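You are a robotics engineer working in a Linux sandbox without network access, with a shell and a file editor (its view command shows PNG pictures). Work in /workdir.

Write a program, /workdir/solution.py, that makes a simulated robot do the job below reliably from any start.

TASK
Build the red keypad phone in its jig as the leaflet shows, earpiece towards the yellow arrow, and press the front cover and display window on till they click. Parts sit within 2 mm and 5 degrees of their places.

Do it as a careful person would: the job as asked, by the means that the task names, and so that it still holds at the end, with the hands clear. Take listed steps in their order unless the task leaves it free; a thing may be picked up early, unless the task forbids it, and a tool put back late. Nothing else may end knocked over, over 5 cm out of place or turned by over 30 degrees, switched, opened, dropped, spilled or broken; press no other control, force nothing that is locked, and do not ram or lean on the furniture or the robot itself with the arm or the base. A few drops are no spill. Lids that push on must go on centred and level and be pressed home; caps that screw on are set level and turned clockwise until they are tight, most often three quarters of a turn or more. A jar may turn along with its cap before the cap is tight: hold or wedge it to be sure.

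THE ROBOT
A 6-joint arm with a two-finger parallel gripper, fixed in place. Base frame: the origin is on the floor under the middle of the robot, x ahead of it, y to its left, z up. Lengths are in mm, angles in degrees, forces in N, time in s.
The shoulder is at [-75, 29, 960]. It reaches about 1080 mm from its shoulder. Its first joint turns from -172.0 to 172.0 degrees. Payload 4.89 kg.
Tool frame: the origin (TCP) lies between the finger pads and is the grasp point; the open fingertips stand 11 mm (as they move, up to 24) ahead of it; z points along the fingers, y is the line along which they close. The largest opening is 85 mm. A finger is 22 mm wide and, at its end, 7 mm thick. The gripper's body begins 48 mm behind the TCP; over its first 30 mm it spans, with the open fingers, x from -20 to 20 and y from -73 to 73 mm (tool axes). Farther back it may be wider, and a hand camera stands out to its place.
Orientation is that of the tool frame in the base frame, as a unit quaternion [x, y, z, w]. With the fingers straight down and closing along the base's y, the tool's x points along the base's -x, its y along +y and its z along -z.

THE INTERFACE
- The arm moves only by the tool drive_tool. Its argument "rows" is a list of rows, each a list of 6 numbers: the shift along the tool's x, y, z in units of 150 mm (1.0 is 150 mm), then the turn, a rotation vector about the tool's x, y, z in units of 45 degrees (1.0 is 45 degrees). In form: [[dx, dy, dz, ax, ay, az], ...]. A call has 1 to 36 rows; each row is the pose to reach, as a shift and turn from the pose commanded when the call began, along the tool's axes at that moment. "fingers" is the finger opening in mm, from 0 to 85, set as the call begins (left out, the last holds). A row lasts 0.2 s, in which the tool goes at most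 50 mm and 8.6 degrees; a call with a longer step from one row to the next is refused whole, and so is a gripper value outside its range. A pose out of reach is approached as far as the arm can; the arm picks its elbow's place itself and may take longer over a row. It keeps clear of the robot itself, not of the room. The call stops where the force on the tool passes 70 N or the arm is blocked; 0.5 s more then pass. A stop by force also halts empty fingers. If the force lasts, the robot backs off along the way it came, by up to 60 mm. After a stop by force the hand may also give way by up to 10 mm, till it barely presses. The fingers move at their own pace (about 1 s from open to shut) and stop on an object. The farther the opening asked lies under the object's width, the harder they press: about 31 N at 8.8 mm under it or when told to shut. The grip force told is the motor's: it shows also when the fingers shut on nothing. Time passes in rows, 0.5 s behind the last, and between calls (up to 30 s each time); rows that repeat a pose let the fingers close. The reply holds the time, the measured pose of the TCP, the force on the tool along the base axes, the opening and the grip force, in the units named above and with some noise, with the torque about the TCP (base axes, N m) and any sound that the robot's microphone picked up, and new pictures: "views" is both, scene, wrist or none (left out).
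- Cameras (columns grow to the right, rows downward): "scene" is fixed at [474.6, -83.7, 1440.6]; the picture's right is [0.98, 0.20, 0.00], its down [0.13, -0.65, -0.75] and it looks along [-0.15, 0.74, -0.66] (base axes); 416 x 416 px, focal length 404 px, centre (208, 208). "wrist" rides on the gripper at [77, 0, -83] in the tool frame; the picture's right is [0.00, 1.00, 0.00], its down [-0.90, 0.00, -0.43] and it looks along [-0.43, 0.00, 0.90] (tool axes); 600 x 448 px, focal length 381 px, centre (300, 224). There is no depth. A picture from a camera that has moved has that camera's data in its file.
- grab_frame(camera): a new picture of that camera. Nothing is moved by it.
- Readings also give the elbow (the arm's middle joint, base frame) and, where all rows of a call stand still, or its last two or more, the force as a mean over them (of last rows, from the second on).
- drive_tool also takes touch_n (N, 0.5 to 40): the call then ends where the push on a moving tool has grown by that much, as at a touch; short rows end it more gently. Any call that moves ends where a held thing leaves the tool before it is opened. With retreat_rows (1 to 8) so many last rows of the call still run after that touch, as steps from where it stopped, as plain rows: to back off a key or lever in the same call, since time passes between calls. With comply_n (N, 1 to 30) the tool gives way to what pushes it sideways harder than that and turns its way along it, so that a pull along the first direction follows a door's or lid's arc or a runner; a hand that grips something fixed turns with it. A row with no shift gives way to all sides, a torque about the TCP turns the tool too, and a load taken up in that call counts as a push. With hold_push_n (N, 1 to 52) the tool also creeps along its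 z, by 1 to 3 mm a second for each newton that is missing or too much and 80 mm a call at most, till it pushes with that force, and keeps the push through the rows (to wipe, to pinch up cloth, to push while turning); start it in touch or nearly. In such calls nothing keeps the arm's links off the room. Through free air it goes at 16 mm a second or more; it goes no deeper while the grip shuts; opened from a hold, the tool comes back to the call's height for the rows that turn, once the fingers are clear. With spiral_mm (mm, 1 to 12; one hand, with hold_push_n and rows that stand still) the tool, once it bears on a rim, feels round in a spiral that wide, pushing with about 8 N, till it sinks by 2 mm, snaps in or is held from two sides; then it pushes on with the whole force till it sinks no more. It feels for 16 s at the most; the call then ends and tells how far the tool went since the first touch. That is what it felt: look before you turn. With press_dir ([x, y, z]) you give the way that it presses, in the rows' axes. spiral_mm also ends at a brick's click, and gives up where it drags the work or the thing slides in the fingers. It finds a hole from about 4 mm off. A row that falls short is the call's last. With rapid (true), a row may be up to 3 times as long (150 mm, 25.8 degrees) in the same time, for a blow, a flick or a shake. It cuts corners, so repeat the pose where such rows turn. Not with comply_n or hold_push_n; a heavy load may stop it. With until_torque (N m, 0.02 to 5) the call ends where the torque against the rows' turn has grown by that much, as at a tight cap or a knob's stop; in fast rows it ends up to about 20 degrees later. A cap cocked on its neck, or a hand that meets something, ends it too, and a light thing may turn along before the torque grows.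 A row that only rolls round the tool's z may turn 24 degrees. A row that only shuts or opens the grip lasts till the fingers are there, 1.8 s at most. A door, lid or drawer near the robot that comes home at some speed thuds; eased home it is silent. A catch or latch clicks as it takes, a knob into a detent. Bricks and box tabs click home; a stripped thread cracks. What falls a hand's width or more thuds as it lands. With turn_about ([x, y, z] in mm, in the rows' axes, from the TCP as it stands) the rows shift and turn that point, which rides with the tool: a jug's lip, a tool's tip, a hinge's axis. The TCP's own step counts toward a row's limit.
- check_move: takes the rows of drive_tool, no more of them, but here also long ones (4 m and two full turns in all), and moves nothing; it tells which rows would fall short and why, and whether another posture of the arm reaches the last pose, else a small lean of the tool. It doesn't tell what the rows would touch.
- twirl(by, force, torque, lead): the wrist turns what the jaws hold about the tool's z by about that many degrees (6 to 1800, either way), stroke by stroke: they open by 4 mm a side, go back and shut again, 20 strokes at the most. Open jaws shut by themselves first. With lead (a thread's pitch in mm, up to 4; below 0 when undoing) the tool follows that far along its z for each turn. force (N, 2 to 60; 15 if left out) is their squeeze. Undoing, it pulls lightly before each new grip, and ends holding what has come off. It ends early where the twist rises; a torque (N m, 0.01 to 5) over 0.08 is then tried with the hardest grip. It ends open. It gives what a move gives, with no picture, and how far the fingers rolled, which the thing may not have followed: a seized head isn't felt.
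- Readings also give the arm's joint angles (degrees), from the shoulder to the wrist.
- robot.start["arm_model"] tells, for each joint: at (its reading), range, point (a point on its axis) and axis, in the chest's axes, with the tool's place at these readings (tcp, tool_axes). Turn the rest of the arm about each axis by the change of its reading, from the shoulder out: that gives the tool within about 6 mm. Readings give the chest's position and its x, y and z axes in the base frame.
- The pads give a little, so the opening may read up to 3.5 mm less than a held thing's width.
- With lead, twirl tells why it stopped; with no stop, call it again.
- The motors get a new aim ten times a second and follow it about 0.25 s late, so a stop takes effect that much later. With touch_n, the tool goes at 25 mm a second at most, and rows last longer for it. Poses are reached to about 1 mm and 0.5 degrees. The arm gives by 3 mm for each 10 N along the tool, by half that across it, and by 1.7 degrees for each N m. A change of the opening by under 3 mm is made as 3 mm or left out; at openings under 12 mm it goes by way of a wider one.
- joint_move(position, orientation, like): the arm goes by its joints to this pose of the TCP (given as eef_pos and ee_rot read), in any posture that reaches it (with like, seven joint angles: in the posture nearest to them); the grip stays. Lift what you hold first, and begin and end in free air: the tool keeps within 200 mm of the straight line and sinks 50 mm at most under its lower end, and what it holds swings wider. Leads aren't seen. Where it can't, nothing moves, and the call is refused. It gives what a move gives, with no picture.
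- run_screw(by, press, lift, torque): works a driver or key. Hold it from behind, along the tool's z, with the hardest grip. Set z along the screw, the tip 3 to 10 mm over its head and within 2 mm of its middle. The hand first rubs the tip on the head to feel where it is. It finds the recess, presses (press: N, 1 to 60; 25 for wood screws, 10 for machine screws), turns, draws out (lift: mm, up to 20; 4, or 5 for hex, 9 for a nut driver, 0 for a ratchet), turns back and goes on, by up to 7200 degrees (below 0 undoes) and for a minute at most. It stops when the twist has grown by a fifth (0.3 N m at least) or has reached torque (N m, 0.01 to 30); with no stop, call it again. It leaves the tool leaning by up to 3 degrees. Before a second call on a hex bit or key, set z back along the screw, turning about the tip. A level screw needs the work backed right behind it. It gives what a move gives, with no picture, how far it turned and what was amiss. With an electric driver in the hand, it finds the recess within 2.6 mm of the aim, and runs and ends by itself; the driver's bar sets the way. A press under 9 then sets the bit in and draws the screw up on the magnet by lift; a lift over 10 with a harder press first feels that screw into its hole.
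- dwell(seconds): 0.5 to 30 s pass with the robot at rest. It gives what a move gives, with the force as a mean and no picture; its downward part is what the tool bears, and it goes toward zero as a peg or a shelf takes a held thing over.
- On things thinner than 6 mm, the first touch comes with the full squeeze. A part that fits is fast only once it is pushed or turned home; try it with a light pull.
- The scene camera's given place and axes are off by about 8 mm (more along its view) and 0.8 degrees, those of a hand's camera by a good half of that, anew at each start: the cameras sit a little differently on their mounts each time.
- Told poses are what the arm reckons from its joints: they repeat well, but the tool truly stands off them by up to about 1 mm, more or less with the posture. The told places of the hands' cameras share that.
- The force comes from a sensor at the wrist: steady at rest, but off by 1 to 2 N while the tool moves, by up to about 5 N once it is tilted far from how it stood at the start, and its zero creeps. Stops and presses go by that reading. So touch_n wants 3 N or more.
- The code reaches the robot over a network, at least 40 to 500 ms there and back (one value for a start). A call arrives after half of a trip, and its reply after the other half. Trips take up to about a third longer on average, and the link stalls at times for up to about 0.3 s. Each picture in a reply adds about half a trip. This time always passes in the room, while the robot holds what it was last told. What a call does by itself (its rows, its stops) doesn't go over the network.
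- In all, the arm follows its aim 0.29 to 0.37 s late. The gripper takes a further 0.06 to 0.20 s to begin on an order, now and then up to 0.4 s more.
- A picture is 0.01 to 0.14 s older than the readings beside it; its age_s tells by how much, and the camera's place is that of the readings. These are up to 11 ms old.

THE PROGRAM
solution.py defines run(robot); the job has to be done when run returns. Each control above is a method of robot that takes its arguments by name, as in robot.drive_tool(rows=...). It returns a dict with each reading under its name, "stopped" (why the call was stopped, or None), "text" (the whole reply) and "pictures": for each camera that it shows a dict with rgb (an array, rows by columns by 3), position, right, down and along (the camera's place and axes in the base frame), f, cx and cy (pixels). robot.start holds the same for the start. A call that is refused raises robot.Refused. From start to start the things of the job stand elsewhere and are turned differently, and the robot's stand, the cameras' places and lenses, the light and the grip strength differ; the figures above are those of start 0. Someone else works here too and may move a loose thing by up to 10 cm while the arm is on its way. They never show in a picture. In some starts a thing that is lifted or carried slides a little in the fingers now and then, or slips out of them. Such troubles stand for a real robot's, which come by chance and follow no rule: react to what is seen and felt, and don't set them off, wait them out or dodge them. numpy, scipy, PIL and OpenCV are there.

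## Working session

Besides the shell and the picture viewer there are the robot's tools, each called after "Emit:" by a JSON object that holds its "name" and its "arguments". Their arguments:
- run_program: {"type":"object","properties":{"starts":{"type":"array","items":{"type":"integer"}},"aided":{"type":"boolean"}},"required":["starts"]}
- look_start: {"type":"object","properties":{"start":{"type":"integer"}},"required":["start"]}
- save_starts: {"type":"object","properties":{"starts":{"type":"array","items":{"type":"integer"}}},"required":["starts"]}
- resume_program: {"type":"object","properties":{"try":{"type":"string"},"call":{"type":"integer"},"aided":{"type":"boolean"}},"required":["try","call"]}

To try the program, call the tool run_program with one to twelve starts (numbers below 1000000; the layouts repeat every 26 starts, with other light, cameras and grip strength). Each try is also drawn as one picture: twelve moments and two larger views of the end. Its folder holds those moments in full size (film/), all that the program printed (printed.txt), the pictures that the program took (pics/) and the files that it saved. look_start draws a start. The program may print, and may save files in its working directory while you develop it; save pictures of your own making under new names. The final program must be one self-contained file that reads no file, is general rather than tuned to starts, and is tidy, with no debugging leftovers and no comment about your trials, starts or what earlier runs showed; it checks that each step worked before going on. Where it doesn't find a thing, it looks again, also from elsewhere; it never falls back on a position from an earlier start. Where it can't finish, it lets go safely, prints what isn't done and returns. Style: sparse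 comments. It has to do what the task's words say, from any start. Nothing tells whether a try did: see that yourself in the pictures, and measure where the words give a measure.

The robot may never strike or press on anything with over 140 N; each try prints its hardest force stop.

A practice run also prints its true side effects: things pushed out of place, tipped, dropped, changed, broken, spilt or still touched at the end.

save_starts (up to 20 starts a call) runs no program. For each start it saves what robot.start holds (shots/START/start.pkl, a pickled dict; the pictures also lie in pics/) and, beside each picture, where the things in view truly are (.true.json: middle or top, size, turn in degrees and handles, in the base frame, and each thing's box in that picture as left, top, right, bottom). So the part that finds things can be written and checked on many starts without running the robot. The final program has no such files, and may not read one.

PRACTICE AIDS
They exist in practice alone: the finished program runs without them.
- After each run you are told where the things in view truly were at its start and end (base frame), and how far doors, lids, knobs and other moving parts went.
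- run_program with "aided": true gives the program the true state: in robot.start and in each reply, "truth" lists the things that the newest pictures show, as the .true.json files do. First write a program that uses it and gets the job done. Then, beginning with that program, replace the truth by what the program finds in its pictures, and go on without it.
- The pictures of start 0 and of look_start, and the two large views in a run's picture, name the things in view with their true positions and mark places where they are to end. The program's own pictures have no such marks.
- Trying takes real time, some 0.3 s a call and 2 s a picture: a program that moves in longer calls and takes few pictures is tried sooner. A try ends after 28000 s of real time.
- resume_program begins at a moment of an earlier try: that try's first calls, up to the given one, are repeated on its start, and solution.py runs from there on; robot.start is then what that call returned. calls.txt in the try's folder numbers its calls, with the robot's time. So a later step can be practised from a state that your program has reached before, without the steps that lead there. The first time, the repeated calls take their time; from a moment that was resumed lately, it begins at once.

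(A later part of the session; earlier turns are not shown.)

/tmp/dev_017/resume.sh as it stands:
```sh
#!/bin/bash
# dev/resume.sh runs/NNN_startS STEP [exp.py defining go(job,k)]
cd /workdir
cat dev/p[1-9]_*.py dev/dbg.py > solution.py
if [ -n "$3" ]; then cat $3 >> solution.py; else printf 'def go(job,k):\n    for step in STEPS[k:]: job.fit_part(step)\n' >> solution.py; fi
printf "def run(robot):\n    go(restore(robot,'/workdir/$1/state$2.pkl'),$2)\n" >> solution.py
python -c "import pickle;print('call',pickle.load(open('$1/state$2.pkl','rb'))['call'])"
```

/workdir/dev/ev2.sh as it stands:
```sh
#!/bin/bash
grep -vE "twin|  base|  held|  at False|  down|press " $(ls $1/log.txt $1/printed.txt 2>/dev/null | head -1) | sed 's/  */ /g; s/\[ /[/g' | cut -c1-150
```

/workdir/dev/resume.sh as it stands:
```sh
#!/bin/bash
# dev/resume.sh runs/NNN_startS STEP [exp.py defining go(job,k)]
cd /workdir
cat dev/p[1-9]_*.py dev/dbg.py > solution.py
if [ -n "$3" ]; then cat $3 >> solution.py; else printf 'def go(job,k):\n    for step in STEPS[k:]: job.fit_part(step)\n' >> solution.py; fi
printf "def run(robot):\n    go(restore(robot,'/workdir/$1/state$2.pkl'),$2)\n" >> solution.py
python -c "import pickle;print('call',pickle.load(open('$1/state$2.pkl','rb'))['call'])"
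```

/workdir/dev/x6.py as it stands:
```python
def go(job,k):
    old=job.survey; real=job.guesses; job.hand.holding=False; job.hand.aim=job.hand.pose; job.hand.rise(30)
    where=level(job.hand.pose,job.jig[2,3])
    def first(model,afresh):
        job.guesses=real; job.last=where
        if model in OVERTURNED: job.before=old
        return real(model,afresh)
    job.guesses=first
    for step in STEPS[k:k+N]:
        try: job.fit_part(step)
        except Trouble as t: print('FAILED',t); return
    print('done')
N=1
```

```bash
cd /workdir; cat > dev/ev3.sh <<'E'
#!/bin/bash
# very condensed log
dev/ev2.sh $1 | grep -vE "TROUBLE|resync|hits|traces|before|CHECK|q0\.[01]" | sed -E 's/inspect \[[^|]*\| ([^]]*)\]/insp \1/; s/ None \[[^]]*\]//; s/\] s0.*//' | cut -c1-110
E
chmod +x dev/ev3.sh; dev/ev3.sh $(ls -d runs/* | tail -1) | head -60; dev/resume.sh runs/024_start15 4 dev/x6.py
```

```text
c1 p0 == shaker motor
c55 p27 insp 12.09 -0.28 7.21 q0.20 [100.14 11.99 3.05] 0 [0.07 0.2 0.04 0.19]
c93 p46 insp 0.07 0.22 46.75 q0.20 [103.73 9.78 0.46] 0 [0.07 0.2 0.2 0.2 ]
c101 p50 insp -0.19 -0.11 -42.67 q0.51 [116.65 -3.51 -6.48]
c101 p50 grasp m4.05 [0. 0. -23.5] yaw -90.00 54.00 0 False 11 5.00
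c103 p51 spot [25. -140. -12. 0. -0. 90.] 0.01
c109 p53 gripped 54.10 19.10 [-0.33 -0.09 0.16 -0.02 -0.31 -0.12
c119 p55 insp -0.01 0.25 89.45 q0.20 [106.64 17.42 -5.92] 0 [0.09 0.2 0.2 0.2 ]
c143 p67 insp 0.02 -0.20 91.19 q0.28 [101.49 18.54 -0.5 ] 90 [0.1 0.2 0.28 0.2 ]
c143 p67 grasp m4.05 [-0. 0. -26.23] yaw 90.00 15.80 0 False 11 5.00
c145 p68 spot [-50. -215. -12. 0. 0. 50.] 0.02
shaker motor: it is no longer where it was seen
c153 p71 insp 0.10 0.24 90.75 q0.28 [103.49 16.36 -4.84] 0 [0.11 0.28 0.2 0.2 ]
c153 p71 grasp m3.75 [0. 0. -24.9] yaw 0.00 8.80 0 False 11 4.80
c155 p72 spot [-50. -215. -12. 0. 0. 50.] 0.02
c162 p73 missed 5.50 36.70
shaker motor: the fingers missed it
c169 p75 insp -0.12 0.12 -89.85 q0.29 [103.19 15.39 -4.15] 0 [0.12 0.29 0.27 0.2 ]
c169 p75 grasp m3.15 [4.04 0. -26.98] yaw 180.00 8.80 16 False 11 3.80
c171 p76 spot [-50. -215. -12. 0. 0. 50.] 0.02
shaker motor: it is no longer where it was seen
c189 p84 insp -0.07 0.08 -90.47 q0.27 [103.24 15.43 -3.91] 0 [0.13 0.27 0.25 0.2 ]
c189 p84 grasp m3.07 [-0. 2.95 -27.12] yaw 90.00 15.80 20 False 11 3.40
c191 p85 spot [-50. -215. -12. 0. 0. 50.] 0.02
shaker motor: it is no longer where it was seen
c199 p88 insp -0.07 0.18 -91.18 q0.27 [103.24 15.47 -3.83] 0 [0.12 0.27 0.22 0.2 ]
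c199 p88 grasp m2.87 [-7.18 0. -27.26] yaw 0.00 8.80 24 False 11 3.40
c201 p89 spot [-50. -215. -12. 0. 0. 50.] 0.02
c207 p90 missed 5.50 1.30
shaker motor: the fingers missed it
c214 p92 insp 11.97 -0.27 -90.24 q0.26 [104.74 16.97 -3.61] 0 [0.13 0.26 0.2 0.2 ]
c214 p92 grasp m2.57 [-0. -1.4 -26.92] yaw 90.00 15.80 -12 False 11 3.20
c216 p93 spot [-50. -215. -12. 0. 0. 50.] 0.02
shaker motor: it is no longer where it was seen
c224 p96 insp 11.93 -0.25 -89.85 q0.24 [104.94 16.87 -3.51] 0 [0.1 0.24 0.23 0.2 ]
c248 p108 insp -0.20 0.24 96.07 q0.20 [106.33 17.05 -6.14] 0 [0.09 0.2 0.2 0.2 ]
c252 p110 insp 12.07 -0.36 91.69 q0.20 [108.39 15.8 -12.12] 0 [0.06 0.2 0.2 0.2 ]
c265 p116 insp 0.97 23.90 97.22 q0.25 [108.98 13.02 2.13] 90 [0.13 0.2 0.25 0.2 ]
c265 p116 grasp m3.32 [-0. 3.92 -27.98] yaw 90.00 15.80 12 False 11 4.40
c267 p117 spot [-50. -215. -12. 0. 0. 50.] 0.02
shaker motor: it is no longer where it was seen
c286 p125 insp -0.05 -0.24 81.41 q0.20 [106.66 14.32 1.61] 0 [0.11 0.2 0.2 0.2 ]
c320 p142 insp 0.13 0.03 90.40 q0.20 [107.06 13.44 -8.35] 0 [0.08 0.2 0.2 0.2 ]
c324 p144 insp 11.25 3.90 93.45 q0.20 [108.46 15.84 -11.67] 0 [0.06 0.2 0.2 0.02]
c341 p152 insp 1.51 12.34 100.47 q0.20 [103.79 13.08 -8.53] 0 [0.09 0.2 0.2 0.2 ]
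FAILED the shaker motor could not be fitted
call 306
```

```bash
cd /workdir; ls; ls dev; wc -l dev/p*.py
```

```text
bp.py
dev
pics
runs
shots
solution.py
start0
tab.py
ba.py
bak1
base.py
build.sh
cal0.pkl
db0.pkl
dbg.py
e1.py
e2.py
e3.py
ev.sh
ev2.sh
ev3.sh
geo.py
lib.py
mont.py
old_p4.txt
ortho.py
p1_models.py
p2_vision.py
p3_hand.py
p4_job.py
resume.sh
rl.py
rr.py
slips.py
sweep.py
t1.py
t10.py
t11.py
t12.py
t13.py
t14.py
t15.py
t2.py
t3.py
t4.py
t5.py
t6.py
t7.py
t8.py
t9.py
v.py
x1.py
x2.py
x3.py
x4.py
x5.py
x6.py
  393 dev/p1_models.py
  267 dev/p2_vision.py
  156 dev/p3_hand.py
  677 dev/p4_job.py
 1493 total
```

```bash
cd /workdir; cat dev/p1_models.py
```

```text
"""Builds the keypad phone in its jig, guided by the wrist camera."""
from collections import namedtuple
from itertools import product

import cv2
import numpy as np
from scipy.optimize import least_squares
from scipy.spatial.transform import Rotation

# ---------------------------------------------------------------- geometry


def frame(x=0.0, y=0.0, z=0.0, yaw=0.0):
    return rigid((x, y, z), (0, 0, yaw))


def rigid(shift=(0, 0, 0), turn=(0, 0, 0)):
    pose = np.eye(4)
    pose[:3, :3] = Rotation.from_rotvec(turn, degrees=True).as_matrix()
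    pose[:3, 3] = shift
    return pose


def inverse(pose):
    out = np.eye(4)
    out[:3, :3] = pose[:3, :3].T
    out[:3, 3] = -pose[:3, :3].T @ pose[:3, 3]
    return out


def place(pose, points):
    return np.asarray(points, float) @ pose[:3, :3].T + pose[:3, 3]


def shifted(pose, shift):
    return rigid(shift) @ pose


def twist(pose):
    """Shift (mm) and rotation vector (degrees) of a pose."""
    return np.r_[pose[:3, 3], Rotation.from_matrix(pose[:3, :3]).as_rotvec(degrees=True)]


def adjoint(pose):
    """Carries a small twist from a pose's own axes to its parent's."""
    axes = pose[:3, :3]
    return np.block([[axes, np.radians(np.cross(pose[:3, 3], axes.T).T)], [np.zeros((3, 3)), axes]])


def yaw_of(pose):
    return np.degrees(np.arctan2(pose[1, 0], pose[0, 0]))


def tilt_of(pose):
    return np.degrees(np.arccos(np.clip(pose[2, 2], -1, 1)))


def wrap(angle):
    return (angle + 180.0) % 360.0 - 180.0


def norm(vector):
    return float(np.linalg.norm(vector))


def rect(width, length, x=0.0, y=0.0, radius=0.0):
    points = []
    for k, (sx, sy) in enumerate(((1, 1), (-1, 1), (-1, -1), (1, -1))):
        for a in np.radians(90 * k + np.linspace(0, 90, 6 if radius else 1)):
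            points.append((x + sx * (width / 2 - radius) + radius * np.cos(a),
                           y + sy * (length / 2 - radius) + radius * np.sin(a)))
    return np.array(points)


def disc(radius, x=0.0, y=0.0, sides=24):
    a = np.linspace(0, 2 * np.pi, sides, endpoint=False)
    return np.c_[x + radius * np.cos(a), y + radius * np.sin(a)]


# ------------------------------------------------------------------ models

COLOURS = dict(red=(170, 50, 48), green=(48, 120, 66), orange=(205, 105, 36), blue=(48, 88, 165),
               yellow=(215, 165, 45), white=(215, 213, 212), silver=(165, 162, 158), dark=(48, 48, 50),
               glass=(50, 53, 58), gold=(200, 163, 72))
BRIGHTNESS = dict(white=(150, 255), silver=(115, 255), dark=(0, 75), glass=(0, 135), gold=(40, 255))


class Model:
    """A thing as edges, convex blocks and coloured patches; origin mid-bottom, y to the earpiece."""

    def __init__(self, name, size, period=360, roll=None):
        self.name, self.size, self.period, self.roll = name, np.array(size, float), period, roll
        self.ends, self.steps, self.upper, self.rims, self.blocks, self.patches = [], [], [], [], [], []

    def piece(self, start, end, step=(0, 0, 0), upper=True, rim=False):
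        """step is the change of colour from the right of the edge to its left, where it is known."""
        cuts = np.linspace(start, end, int(np.ceil(norm(np.subtract(end, start)) / (2.5 + self.size.max() / 40))) + 1)
        for ends in zip(cuts, cuts[1:]):
            self.ends.append(ends)
            self.steps.append(np.array(step) / max(norm(step), 1e-9))
            self.upper.append(upper)
            self.rims.append(rim)

    def edge(self, outline, z, step=(0, 0, 0), upper=True, closed=True, rim=False):
        corners = np.c_[outline, np.full(len(outline), z)]
        for start, end in list(zip(corners, np.roll(corners, -1, 0)))[:None if closed else -1]:
            self.piece(start, end, step, upper, rim)

    def wall(self, outline, low, high, step):
        """A side coloured like its top: it shows its foot where it faces the camera, else its rim."""
        self.edge(outline, low, step, upper=False)
        self.edge(outline, high, step, rim=True)

    def block(self, outline, low, high):
        side = np.roll(outline, -1, 0) - outline
        out = np.c_[side[:, 1], -side[:, 0]] / np.linalg.norm(side, axis=1, keepdims=True)
        normals = np.r_[np.c_[out, np.zeros(len(out))], [[0, 0, 1], [0, 0, -1]]]
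        self.blocks.append((normals, np.r_[(out * outline).sum(1), high, -low]))

    def patch(self, outline, z, colour, on=None):
        self.patches.append((outline, z, colour))
        if on:
            self.edge(outline, z, np.subtract(COLOURS[colour], COLOURS[on]))

    def body(self, outline, low, high, colour, bevel=0.0):
        self.block(outline, low + bevel, high - bevel)
        self.patch(outline, high, colour)
        self.edge(outline, high - bevel)
        self.edge(outline, low + bevel, upper=False)

    def fence(self, width, length, x, y, low, high, thick):
        for s in (-1, 1):
            self.block(rect(thick, length, x + s * (width - thick) / 2, y), low, high)
            self.block(rect(width, thick, x, y + s * (length - thick) / 2), low, high)

    def finish(self):
        self.ends, self.steps, self.upper, self.rims = map(np.array, (self.ends, self.steps, self.upper, self.rims))
        scale = 4
        half = np.ceil(self.size[:2] / 2 + 2)
        index = np.full((2 * scale * half[::-1]).astype(int), 255, np.uint8)
        for k, (outline, _, colour) in enumerate(self.patches):
            cv2.fillPoly(index, [np.round((outline + half) * scale).astype(np.int32)], k if colour else 255)
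        spots, self.tints = [], []
        for tint in COLOURS:
            mask = np.isin(index, [k for k, p in enumerate(self.patches) if p[2] == tint])
            rows, cols = np.nonzero(cv2.erode(mask.astype(np.uint8), np.ones((3, 3))))
            count = min(len(rows), int(np.clip(len(rows) ** 0.5 / 5, 4, 30)))
            for i in np.random.default_rng(0).choice(len(rows), count, replace=False):
                spots.append((cols[i] / scale - half[0], rows[i] / scale - half[1],
                              self.patches[index[rows[i], cols[i]]][1]))
                self.tints.append(tint)
        self.spots = np.array(spots)
        return self


ARROW = np.array([(-11, 72.5), (11, 72.5), (0, 82.5)])


def jig_model():
    m = Model('jig', (99, 169, 4))
    m.block(rect(99, 169), -12, -0.55)
    m.patch(rect(99, 169, radius=6), 0, 'white')
    m.edge(rect(99.3, 169.3, radius=6), -0.55)
    darker = np.subtract(COLOURS['dark'], COLOURS['white'])
    for sx in (-1, 1):
        m.block(rect(22, 24, sx * 60.5), -12, -9)
        m.block(disc(5, sx * 61.5, 0, 8), -9, -6)
        for sy in (-1, 1):
            for w, l, x, y in ((8, 30, 31.5, 56.5), (15.3, 8, 19.85, 67.5)):
                m.block(rect(w - 0.4, l - 0.4, sx * x, sy * y), 0, 2.5)
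                m.patch(rect(w, l, sx * x, sy * y), 2, 'dark')
            m.block(rect(5.6, 29.8, sx * 32.6, sy * 56.5), 0, 4.7)
            m.block(rect(17.6, 5.6, sx * 21, sy * 68.6), 0, 4.7)
            for z, line in ((0, ((35.4, 71.3), (12.2, 71.3), (12.2, 63.6), (27.6, 63.6), (27.6, 41.6),
                                 (35.4, 41.6), (35.4, 71.3))),
                            (4.7, ((29.8, 41.6), (35.4, 41.6), (35.4, 71.4), (12.2, 71.4), (12.2, 65.8)))):
                m.edge((np.array(line) * (sx, sy))[::sx * sy], z, darker, closed=False, rim=z > 0)
    m.patch(ARROW, 1.5, 'yellow')
    return m.finish()


def shell_model():
    m = Model('back shell', (54, 126, 8))
    m.patch(rect(54, 126, radius=9), 4, 'red')
    m.edge(rect(53.9, 125.9, radius=9), 7.7)
    m.edge(rect(53.7, 125.8, radius=9), 0.25, upper=False)
    m.edge(rect(49.7, 121.7, radius=6.85), 7.9, (-1, -0.3, -0.3))
    m.block(rect(53.6, 125.7, radius=9), 0, 2)
    m.fence(53.6, 125.7, 0, 0, 0, 7.7, 1.95)
    for w, l, x, y in ((36, 52, 0, -14), (26, 11, 5, -51), (9, 16, 14, 29)):
        m.fence(w + 3.7, l + 3.7, x, y, 2, 4.7, 1.5)
        m.edge(rect(w + 3.7, l + 3.7, x, y), 4.7)
    m.edge(disc(11.85, -9, 29), 4.7)
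    m.block(disc(11.85, -9, 29, 12), 2, 4.4)
    for r, x, y in ((2, 18, 50), (2, 22.2, -34), (3, -17, 52), (3, -17, -52)):
        m.block(disc(r, x, y, 8), 2, 8)
        m.edge(disc(r, x, y, 10), 8, (1, 0.3, 0.3))
    for y in (-52, 52):
        m.block(disc(1.4, -17, y, 6), 8, 13)
    return m.finish()


def battery_model():
    m = Model('battery', (36, 52, 5.4))
    m.body(rect(36, 51.7, 0, -0.15), 0, 5.4, 'white', 0.1)
    m.patch(rect(34.8, 4.7, 0, 23.3), 5.4, 'dark')
    m.edge(np.array([(-17, 20.6), (3, 20.6)]), 5.4, (-1, -1, -1), closed=False)
    for x in (5, 9, 13):
        m.patch(rect(2.4, 4, x, 23.4), 5.4, None)
        m.patch(rect(1.5, 2.8, x, 23.4), 5.4, 'gold')
    return m.finish()


def aerial_model():
    m = Model('aerial block', (26, 11, 5.4), 180)
    m.body(rect(25.8, 11), 0, 5.5, 'orange', 0.3)
    for x in range(-10, 11, 4):
        m.patch(rect(1.7, 8, x), 5.55, None)
        m.edge(rect(1.7, 8, x), 5.55)
    return m.finish()


def speaker_model():
    m = Model('loudspeaker', (20, 20, 5.4), 0)
    m.block(disc(10), 0, 5.4)
    m.edge(disc(10), 0, upper=False)
    m.patch(disc(9.3), 5.5, 'silver', 'dark')
    m.patch(disc(7.6), 5.5, 'dark', 'silver')
    return m.finish()


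def motor_model():
    m = Model('shaker motor', (9, 16, 5.4), 180)
    m.body(rect(8.9, 15.8), 0, 5.5, 'blue', 0.3)
    m.patch(rect(4.8, 10), 5.55, 'silver', 'blue')
    return m.finish()


def board_model():
    m = Model('circuit board', (48, 119, 4))
    m.body(rect(48, 119, radius=6), 0, 1.5, 'green')
    m.patch(rect(45.7, 47.7, 0, -23.5), 2.5, 'white')
    for w, l, x, y, tint in ((42, 44, 0, -23.5, 'white'), (38, 40, 0, 23.5, 'silver'), (15.6, 8, 2.1, 52.4, 'dark')):
        m.fence(w + 3.7, l + 3.7, x, y, 1.5, 4, 1.5)
        m.wall(rect(w + 3.7, l + 3.7, x, y), 1.5, 4, np.subtract(COLOURS[tint], COLOURS['green']))
    m.patch(rect(19.3, 11.7, 2.1, 52.4), 4, None)
    for row in range(5):
        for x in (-13, 0, 13):
            m.edge(disc(3.05, x, -39.4 + 8.05 * row, 8), 1.6, (-1, -1, -1))
    return m.finish()


def display_model():
    m = Model('display', (38, 40, 4))
    m.body(rect(37.8, 39.9), 0, 4, 'silver', 0.05)
    m.patch(rect(34.9, 33.2, 0, 2.05), 4.15, 'glass', 'silver')
    m.patch(rect(23.9, 3.9, 0, -17.55), 4.15, 'orange', 'silver')
    return m.finish()


def earpiece_model():
    m = Model('earpiece', (16, 8, 4), 180)
    m.body(rect(15.5, 7.8), 0, 4, 'silver', 0.15)
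    m.patch(rect(11.9, 3.95), 4.25, 'dark', 'silver')
    return m.finish()


def keys_model():
    m = Model('key mat', (42, 44, 7.6))
    m.block(rect(41.4, 43.6), 0, 1.8)
    m.edge(rect(41.7, 43.8), 1.8)
    m.edge(rect(41.4, 43.8), 0, upper=False)
    m.block(rect(38.4, 40.4), 1.8, 7.2)
    m.edge(np.array([(-19.2, 13), (-19.2, -20.3), (19.2, -20.3), (19.2, 13)]), 1.8, (-1, -1, -1), False, False)
    for row in range(5):
        for x, top in ((-13.2, 'green'), (0, None), (13.2, 'red')):
            key = rect(12, 7.15, x, -16.7 + 8.35 * row)
            m.patch(key, 7.2, top if row == 4 else 'dark')
            if row == 4:
                m.edge(key[:2], 7.2, closed=False)
            else:
                m.patch(rect(5, 7, *key.mean(0)), 7.2, None)
            for side in np.flatnonzero((row < 4, x >= 0, row > 0, x <= 0)):
                m.edge(np.roll(key, -side, 0)[:2], 7.2, (1, 1, 1), closed=False)
    return m.finish()


def cover_model():
    m = Model('front cover', (54, 126, 8.7))
    m.patch(rect(54, 126, radius=9), 8.7, 'red')
    m.edge(rect(54.1, 126.1, radius=9), 8.5)
    m.edge(rect(53.6, 125.8, radius=9), 0.2, upper=False)
    m.fence(53.6, 125.8, 0, 0, 0.2, 8.5, 2)
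    for w, l, x, y in ((54, 21.2, 0, 52.4), (54, 7.5, 0, 1.4), (54, 18.4, 0, -53.8),
                       (6.9, 126, 23.55, 0), (6.9, 126, -23.55, 0)):
        m.block(rect(w, l, x, y), 7.1, 8.5)
    for opening in (rect(34.4, 36.6, 0, 23.5), rect(40.2, 42.2, 0, -23.5)):
        m.patch(opening, 8.7, None)
        m.edge(opening, 8.55)
        m.edge(opening, 7.1, upper=False)
    m.patch(rect(14, 2, 0, 52.4), 8.7, None)
    m.edge(rect(14, 2, 0, 52.4), 8.7, (-1, 0, 0))
    m.patch(rect(32, 8, 0, -53), 8.7, None)
    return m.finish()


def window_model():
    m = Model('display window', (40, 42, 3), 180)
    m.fence(40, 42, 0, 0, 1.6, 3, 3.5)
    m.patch(rect(40, 42, radius=1.5), 3, 'dark')
    m.patch(rect(33, 35), 3, None)
    m.edge(rect(40, 42, radius=1.5), 3)
    m.edge(rect(40, 42, radius=1.5), 1.6, upper=False)
    m.edge(rect(33, 34.9), 3.1)
    return m.finish()


def overturned_model(part, colour, roll):
    """A small part without its markings, rolled about its long axis, which lies along x."""
    length, width, height = part.size[:2].max(), part.size[:2].min(), part.size[2]
    outline = rect(length - 0.2, width - 0.2) if part.period else disc(length / 2)
    m = Model(part.name, (length, width, height), 360 if roll % 90 else 180 if roll else part.period, roll)
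    m.body(outline, 0, height, colour)
    for corner in outline if part.period else ():
        m.piece((*corner, 0), (*corner, height))
    m.finish()
    pose = rigid(turn=(roll, 0, 0)) @ frame(z=-height / 2)
    m.size = 2 * place(pose, m.ends).max((0, 1))
    pose[2, 3] += m.size[2] / 2
    m.ends, m.spots = place(pose, m.ends), place(pose, m.spots * (0.8, 0.6, 0.5))
    m.upper = m.ends[:, :, 2].mean(1) > 0.6 * m.size[2]
    normals, limits = m.blocks[0]
    normals, limits = normals @ pose[:3, :3].T, limits - normals @ inverse(pose)[:3, 3]
    m.blocks, up = [(normals, limits)], normals[:, 2] > 0.01
    m.spots[:, 2] += ((limits[up] - m.spots @ normals[up].T) / normals[up, 2]).min(1)
    return m


def finger_reach(opening):
    """How far the fingertips stand ahead of the TCP; they swing on 57 mm links."""
    return np.sqrt(57.15 ** 2 - (opening / 2 - 5) ** 2) - 32.75


def finger_model(opening):
    m = Model('fingers', (22, 85, 60))
    tip = finger_reach(opening)
    for s in (-1, 1):
        m.block(rect(22.6, 7.6, 0, s * (opening / 2 + 3.5)), tip - 38, tip)
        m.block(rect(18, 13, 0, s * (opening / 2 + 9)), tip - 40, tip - 9)
        m.block(rect(30, 26, 0, s * (opening / 2 + 13)), tip - 70, tip - 33)
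        m.block(rect(40, 60, 0, s * (opening / 2 + 42)), tip - 90, tip - 45)
    return m


def finger_points(span, play):
    """Points on the underside of fingers that stand so much wider than a part, in the tool's axes."""
    outer = (span + play) / 2 + 7
    outline = [(x, 0) for x in np.linspace(-11, 11, 13)] + list(product((-11, 11), (2, 4, 7, 10, 14)))
    points = [(x, y, up) for x, up in outline for y in np.linspace(span / 2 + 1.2, outer, 6)]
    points += [(x, outer + y, 9) for x in (-9, -3, 3, 9) for y in (3, 8)]
    return np.array([(x, side * y, finger_reach(span) - up) for x, y, up in points for side in (-1, 1)])


class Relief:
    """The heights of things round a place, on a level grid with two cells to the millimetre."""

    def __init__(self, things, centre, reach, floor):
        self.corner = centre[:2] - reach
        steps = np.arange(0, 2 * reach, 0.5)
        grid = np.dstack(np.meshgrid(*(self.corner[:, None] + steps), centre[2]))
        self.heights = np.full(grid.shape[:2], floor, np.float32)
        for model, pose in things:
            points = place(inverse(pose), grid)
            for normals, limits in model.blocks:
                under = (points @ normals[:-2].T < limits[:-2]).all(-1)
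                self.heights[under] = np.maximum(self.heights[under], pose[2, 3] + limits[-2])

    def cells(self, points):
        cells = np.round(2 * (points[..., :2] - self.corner)).astype(int).clip(0, len(self.heights) - 1)
        return cells[..., 1], cells[..., 0]

    def under(self, points, margin, values=None):
        """The greatest height, or other value, within a margin of each point."""
        near = cv2.getStructuringElement(cv2.MORPH_ELLIPSE, (2 * round(2 * margin) + 1,) * 2)
        return cv2.dilate(self.heights if values is None else values, near)[self.cells(points)]

    def overlap(self, points, marks):
        """For each point, whether it lies on one of the marks, as a share of all the marks."""
        values = np.zeros_like(self.heights)
        values[self.cells(marks)] = 1 / len(marks)
        return self.under(points, 1.5, values)
```

```bash
cd /workdir; cat dev/p2_vision.py
```

```text
# ------------------------------------------------------------------ vision

CAMERA_ON_TOOL = rigid((76.9, 0, -83.1), (0, -25.47, 0)) @ frame(yaw=90)
Fit = namedtuple('Fit', 'pose support colour seen stiffness')
FREE = (30, 30, 30, 30, 30, 30)


class View:
    """A picture with its camera's pose; told is that pose before the mount's correction."""

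    def __init__(self, picture, mount=np.eye(4), opening=None):
        axes = np.c_[picture['right'], picture['down'], picture['along']]
        self.told = rigid(picture['position'], Rotation.from_matrix(axes).as_rotvec(degrees=True))
        self.camera = self.told @ mount
        self.tool = self.told @ inverse(CAMERA_ON_TOOL)
        self.fingers = [] if opening is None else [finger_model(opening)]
        self.rgb = picture['rgb'].astype(np.float32)
        self.f, self.centre = picture['f'], np.array([picture['cx'], picture['cy']]) - 0.5

    def project(self, points):
        local = place(inverse(self.camera), points)
        return self.f * local[..., :2] / np.maximum(local[..., 2:], 1.0) + self.centre

    def ground(self, pixels, z):
        rays = np.c_[(np.asarray(pixels) - self.centre) / self.f, np.ones(len(pixels))] @ self.camera[:3, :3].T
        return self.camera[:3, 3] + rays * (z - self.camera[2, 3]) / np.minimum(rays[:, 2:], -0.2)

    def sample(self, pixels, image=None, how=cv2.INTER_CUBIC):
        grid = pixels.reshape(-1, pixels.shape[-2], 2).astype(np.float32)
        out = cv2.remap(self.rgb if image is None else image, grid, None, how, borderMode=cv2.BORDER_REPLICATE)
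        return out.reshape(*pixels.shape[:-1], -1)

    def inside(self, pixels, margin=3):
        return ((pixels > margin) & (pixels < np.array(self.rgb.shape[1::-1]) - 1 - margin)).all(-1)

    def visible(self, points, things):
        free = self.inside(self.project(points))
        for model, pose in things + [(fingers, self.tool) for fingers in self.fingers]:
            start = place(inverse(pose), points)
            ray = place(inverse(pose), self.camera[:3, 3]) - start
            for normals, limits in model.blocks:
                rate = ray @ normals.T
                rate[np.abs(rate) < 1e-9] = 1e-9
                cross = (limits - 0.04 - start @ normals.T) / rate
                enter = np.where(rate < 0, cross, 0).max(1).clip(0)
                free &= enter >= np.where(rate > 0, cross, 1).min(1)
        return free


def likeness(rgb, tint):
    """How well colours match a named one, from 0 to 1."""
    def hue(colour):
        log = np.log(np.maximum(colour, 0) + 10.0)
        return log[..., 0] - log[..., 1], log[..., 2] - log[..., 1]
    (a, b), (a0, b0) = hue(rgb), hue(np.array(COLOURS[tint], np.float32))
    light = rgb.mean(-1)
    amiss = np.log((light.clip(*BRIGHTNESS.get(tint, (45, 175))) + 25) / (light.clip(0) + 25))
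    return np.exp(-0.5 * (((a - a0) ** 2 + (b - b0) ** 2) / (0.15 + 0.22 * np.hypot(a0, b0)) ** 2 + (amiss / 0.2) ** 2))


def edge_field(rgb, blur):
    """Edge strength from 0 to 1 as a vector at twice the angle of the edge's normal."""
    image = cv2.GaussianBlur(np.sqrt(np.maximum(rgb, 0) + 8.0), (0, 0), blur)
    gx, gy = cv2.Sobel(image, -1, 1, 0, scale=0.125), cv2.Sobel(image, -1, 0, 1, scale=0.125)
    field = np.dstack([(gx * gx - gy * gy).sum(2), 2 * (gx * gy).sum(2)])
    return field / (np.linalg.norm(field, axis=2, keepdims=True) + (0.22 / blur) ** 2)


def search(model, view, z, count=3, around=None, radius=np.inf):
    """Best level poses of a model that lies with its bottom at height z, as (score, pose)."""
    top = z + model.ends[model.upper, 0, 2].mean()
    height = view.camera[2, 3] - top
    step = max(model.size.max() / 80, 0.5, 0.8 * height / view.f)
    rows, cols = view.rgb.shape[:2]
    corners = view.ground([(0, 0), (cols, 0), (0, rows), (cols, rows)], top)[:, :2]
    reach = norm(model.size[:2]) / 2
    middle = view.ground([view.centre], top)[0, :2] if around is None else np.asarray(around)[:2]
    radius = min(radius, 0.85 * height)
    low, high = np.maximum(corners.min(0), middle - radius), np.minimum(corners.max(0), middle + radius)
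    if (high - low < 2 * step).any():
        return []
    pad = int(reach / step) + 2
    xs, ys = (np.arange(-pad, int((b - a) / step) + pad) * step + a for a, b in zip(low, high))
    ground = np.dstack([*np.meshgrid(xs, ys), np.full((len(ys), len(xs)), top)])
    pixels = view.project(ground)
    source = cv2.GaussianBlur(view.rgb, (0, 0), max(0.3, 0.4 * step * view.f / height))
    flat = view.sample(pixels, source, cv2.INTER_LINEAR)
    coarse = ground[::4, ::4]
    seen = view.visible(coarse.reshape(-1, 3), []).reshape(coarse.shape[:2]).astype(np.uint8)
    seen = cv2.erode(np.kron(seen, np.ones((4, 4), np.uint8))[:len(ys), :len(xs)], np.ones((5, 5))) > 0
    field = edge_field(flat, 0.8)
    edges = [np.where(seen, cv2.dilate(field @ np.float32([np.cos(a), np.sin(a)]), np.ones((2, 2))), np.float32(0.3))
             for a in np.arange(12) * np.pi / 6]
    tints = {t: np.where(seen, likeness(flat, t), 0.3).astype(np.float32) for t in set(model.tints)}
    ends = model.ends[model.upper][:, :, :2]
    length = np.linalg.norm(ends[:, 1] - ends[:, 0], axis=1)
    ends = ends[np.searchsorted(np.cumsum(length), (np.arange(70) + 0.5) / 70 * length.sum())]
    bearing = np.degrees(np.arctan2(*(ends[:, 1] - ends[:, 0]).T[::-1])) + 90
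    turns = np.arange(0, model.period or 1, np.degrees(1.8 * step / reach))
    shape = (len(ys) - 2 * pad, len(xs) - 2 * pad)
    best, best_turn = np.zeros(shape, np.float32), np.zeros(shape, np.float32)

    def mean_at(maps, points, turn):
        total = np.zeros(shape, np.float32)
        for image, (i, j) in zip(maps, np.round(points @ frame(yaw=turn)[:2, :2].T / step).astype(int) + pad):
            total += image[j:j + shape[0], i:i + shape[1]]
        return total / len(points)

    for turn in turns:
        score = mean_at([edges[k] for k in np.round((bearing + turn) / 15).astype(int) % 12], ends.mean(1), turn)
        score *= mean_at([tints[t] for t in model.tints], model.spots[:, :2], turn)
        best_turn[score > best] = turn
        best = np.maximum(best, score)
    found = []
    for _ in range(count):
        j, i = np.unravel_index(best.argmax(), shape)
        found.append((float(best[j, i]), frame(xs[i + pad], ys[j + pad], z, best_turn[j, i])))
        cv2.circle(best, (int(i), int(j)), int(model.size[:2].min() / 2 / step), 0, -1)
    return found


def seek(model, view, heights, **where):
    found = [hit for z in heights for hit in search(model, view, z, 1, **where)]
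    return max(found, key=lambda hit: hit[0], default=(0.0, None))


def distinct(hits, apart):
    """The poses of the hits, best first, without those close to a better one."""
    poses = []
    for _, pose in sorted(hits, key=lambda hit: -hit[0]):
        if all(norm(pose[:2, 3] - other[:2, 3]) > apart for other in poses):
            poses.append(pose)
    return poses


def change_map(before, after, z):
    """How much each pixel differs from an earlier view from nearly the same pose, over a table at height z."""
    rows, cols = after.rgb.shape[:2]
    points = after.ground(np.dstack(np.meshgrid(np.arange(cols), np.arange(rows))).reshape(-1, 2), z)
    gaps = [np.sqrt(after.rgb + 8) - np.sqrt(old.clip(0) + 8)
            for old in (before.rgb, before.sample(before.project(points).reshape(rows, cols, 2)))]
    gaps = [np.linalg.norm(cv2.GaussianBlur(gap - np.median(gap, (0, 1)), (0, 0), 1.2), axis=2) for gap in gaps]
    return cv2.GaussianBlur(np.minimum(*gaps), (0, 0), 1.5)


def clear_edges(model, pose, view, others):
    """Which edge pieces a view shows, and a weight that is low where another edge runs close by."""
    ends = place(pose, model.ends)
    things = [(model, pose)] + others
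    faces = (np.cross(ends[:, 1] - ends[:, 0], pose[:3, 2]) * (view.camera[:3, 3] - ends[:, 0])).sum(1) > 0
    shown = np.flatnonzero(~(faces & model.rims) & view.visible(ends[:, 0] * 0.85 + ends[:, 1] * 0.15, things)
                           & view.visible(ends[:, 0] * 0.15 + ends[:, 1] * 0.85, things))
    pixels = view.project(ends[shown])
    run = pixels[:, 1] - pixels[:, 0]
    length = np.linalg.norm(run, axis=1) + 1e-9
    run /= length[:, None]
    gap = pixels.mean(1)[None] - pixels.mean(1)[:, None]
    along = np.abs((gap * run[:, None]).sum(2))
    across = np.abs(gap[..., 0] * run[:, None, 1] - gap[..., 1] * run[:, None, 0])
    close = (np.abs(run @ run.T) > 0.95) & (along < 0.55 * length[:, None]) & (across > 0.4) & (across < 2.5)
    return shown, np.minimum(length, 10) / 10 * np.where(close.any(1), 0.25, 1.0)


def measure(model, pose, view, shown, reach):
    """Per edge piece: how a twist of the pose moves it in the picture, and offsets and merits of edges nearby."""
    ends = place(pose, model.ends[shown])
    pixels = view.project(ends)
    run = pixels[:, 1] - pixels[:, 0]
    normal = np.c_[run[:, 1], -run[:, 0]] / (np.linalg.norm(run, axis=1, keepdims=True) + 1e-9)
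    offsets = np.arange(-reach - 1.5, reach + 1.6, 0.5)
    along = pixels[:, :1] + np.linspace(0.12, 0.88, 5)[:, None] * run[:, None]
    profile = view.sample(along[:, :, None] + offsets[:, None] * normal[:, None, None]).mean(1)
    slope = (profile[:, 3:-1] - profile[:, 1:-3]) * 0.5 + (profile[:, 4:] - profile[:, :-4]) * 0.25
    steps = model.steps[shown]
    contrast = np.where(steps.any(1)[:, None], (slope * steps[:, None]).sum(2), np.linalg.norm(slope, axis=2))
    left, mid, right = contrast[:, :-2], contrast[:, 1:-1], contrast[:, 2:]
    offsets = offsets[3:-3] + (0.25 * (right - left) / np.maximum(2 * mid - left - right, 1e-6)).clip(-0.3, 0.3)
    mid = np.where((mid > left) & (mid >= right) & (mid > 2.5), mid, 0)
    merit = mid / (mid + 6 + 0.15 * mid.max(1, keepdims=True))
    strongest = np.argsort(-merit, axis=1)[:, :2 + int(reach) // 2]
    points = ends.mean(1)
    local = place(inverse(view.camera), points)
    gradient = np.c_[normal, -(normal * local[:, :2]).sum(1) / local[:, 2]] * view.f / local[:, 2:]
    gradient = gradient @ view.camera[:3, :3].T
    rows = np.c_[gradient @ pose[:3, :3], np.radians(np.cross(points - pose[:3, 3], gradient)) @ pose[:3, :3]]
    return rows, np.take_along_axis(offsets, strongest, 1), np.take_along_axis(merit, strongest, 1)


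def settle(rows, offsets, merits, prior, pull, starts):
    """From each starting twist, matches pieces to edges and solves, in turn; gives the best twist and its support."""
    steps = starts
    outer = (rows[:, :, None] * rows[:, None]).reshape(-1, 36)
    for scale in (2.0, 1.5, 1.1, 0.8, 0.7, 0.7)[0 if len(starts) > 1 else 2:]:
        gaps = (offsets[None] - (steps @ rows.T)[..., None]).astype(np.float32)
        closeness = merits.astype(np.float32) * np.exp(-0.5 * (gaps / scale) ** 2)
        pick = closeness.argmax(2)[..., None]
        weight = np.take_along_axis(closeness, pick, 2)[..., 0] / 0.5 ** 2
        gap = np.take_along_axis(gaps, pick, 2)[..., 0]
        stiffness = (weight @ outer).reshape(-1, 6, 6) + np.diag(prior)
        steps = steps + np.linalg.solve(stiffness, ((weight * gap) @ rows + prior * (pull - steps))[..., None])[..., 0]
    best = np.argmax(weight.sum(1) * 0.7 ** 2 - 0.5 * (prior * (steps - pull) ** 2).sum(1))
    return steps[best], weight[best] * 0.5 ** 2, stiffness[best]


def fit(model, pose, views, slack, others=(), reach=2.0, anchor=None):
    """Lays a model's edges on those in the views, up to reach (mm) away; slack ties it to the anchor pose."""
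    anchor = pose if anchor is None else anchor
    slack = np.array(slack, float)
    scale = max(view.f / norm(view.camera[:3, 3] - pose[:3, 3]) for view in views)
    arm = np.radians(norm(model.size[:2]) / 2)
    spread = np.minimum(2 * slack, reach * np.array([1, 1, 1, 0.4 / arm, 0.4 / arm, 0.6 / arm]))
    random = np.random.default_rng(0)
    for share, tries in ((1, 250), (0.35, 30), (0, 1), (0, 1)):
        shown = [(view, *clear_edges(model, pose, view, list(others))) for view in views]
        shown = [entry for entry in shown if len(entry[1]) > 3]
        if not shown:
            return Fit(pose, 0.0, 0.0, 0.0, np.eye(6))
        pixels = round(2.5 + 1.2 * share * reach * scale)
        rows, offsets, merits = map(
            np.concatenate, zip(*[measure(model, pose, view, pieces, pixels) for view, pieces, _ in shown]))
        weight = np.concatenate([entry[2] for entry in shown])
        starts = random.uniform(-1, 1, (tries, 6)) * spread * share
        starts[0] = 0
        step, agreement, stiffness = settle(rows, offsets, merits * weight[:, None], slack ** -2,
                                            twist(inverse(pose) @ anchor), starts)
        pose = pose @ rigid(step[:3], step[3:])
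    seen = sum(model.upper[entry[1]].sum() for entry in shown) / model.upper.sum() / len(views)
    return Fit(pose, agreement.sum() / weight.sum(), colour_match(model, pose, views, others), seen, stiffness)


def colour_match(model, pose, views, others=()):
    """How well the model's colours show, from 0 to 1; the worst of them counts most."""
    spots, tints, scores = place(pose, model.spots), np.array(model.tints), {}
    for view in views:
        shown = view.visible(spots, list(others))
        colours = view.sample(view.project(spots)[None])[0]
        for tint in set(tints[shown]):
            scores.setdefault(tint, []).extend(likeness(colours[shown & (tints == tint)], tint))
    if not scores:
        return 0.0
    mean = np.concatenate(list(scores.values())).mean()
    return float(np.sqrt(mean * min((sum(each) + mean) / (len(each) + 1) for each in scores.values())))


def calibrate(sightings, height):
    """The wrist camera's offset from its told place and the pose of a level model at a known height."""
    first = sightings[0][1].pose
    measured = []
    for view, seen in sightings:
        to_camera = inverse(view.camera) @ seen.pose
        wobble = adjoint(inverse(to_camera))
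        spread = np.linalg.inv(seen.stiffness) + wobble @ np.diag((0.12 ** 2,) * 3 + (0.02 ** 2,) * 3) @ wobble.T
        measured.append((view.told, to_camera, np.linalg.cholesky(np.linalg.inv(spread)).T))

    def unpack(x):
        return rigid(x[:3], x[3:6]), frame(*first[:3, 3], yaw_of(first)) @ rigid(x[6:9], x[9:])

    def residuals(x):
        offset, where = unpack(x)
        return np.concatenate([scale @ twist(inverse(told @ offset @ to_camera) @ where)
                               for told, to_camera, scale in measured]
                              + [x[:3] / 6, x[3:6], x[9:11] / 0.1, [(where[2, 3] - height) / 0.1]])

    solution = least_squares(residuals, np.zeros(12), loss='soft_l1', f_scale=2.0)
    return *unpack(solution.x), float(np.sqrt(np.mean(solution.fun ** 2)))
```

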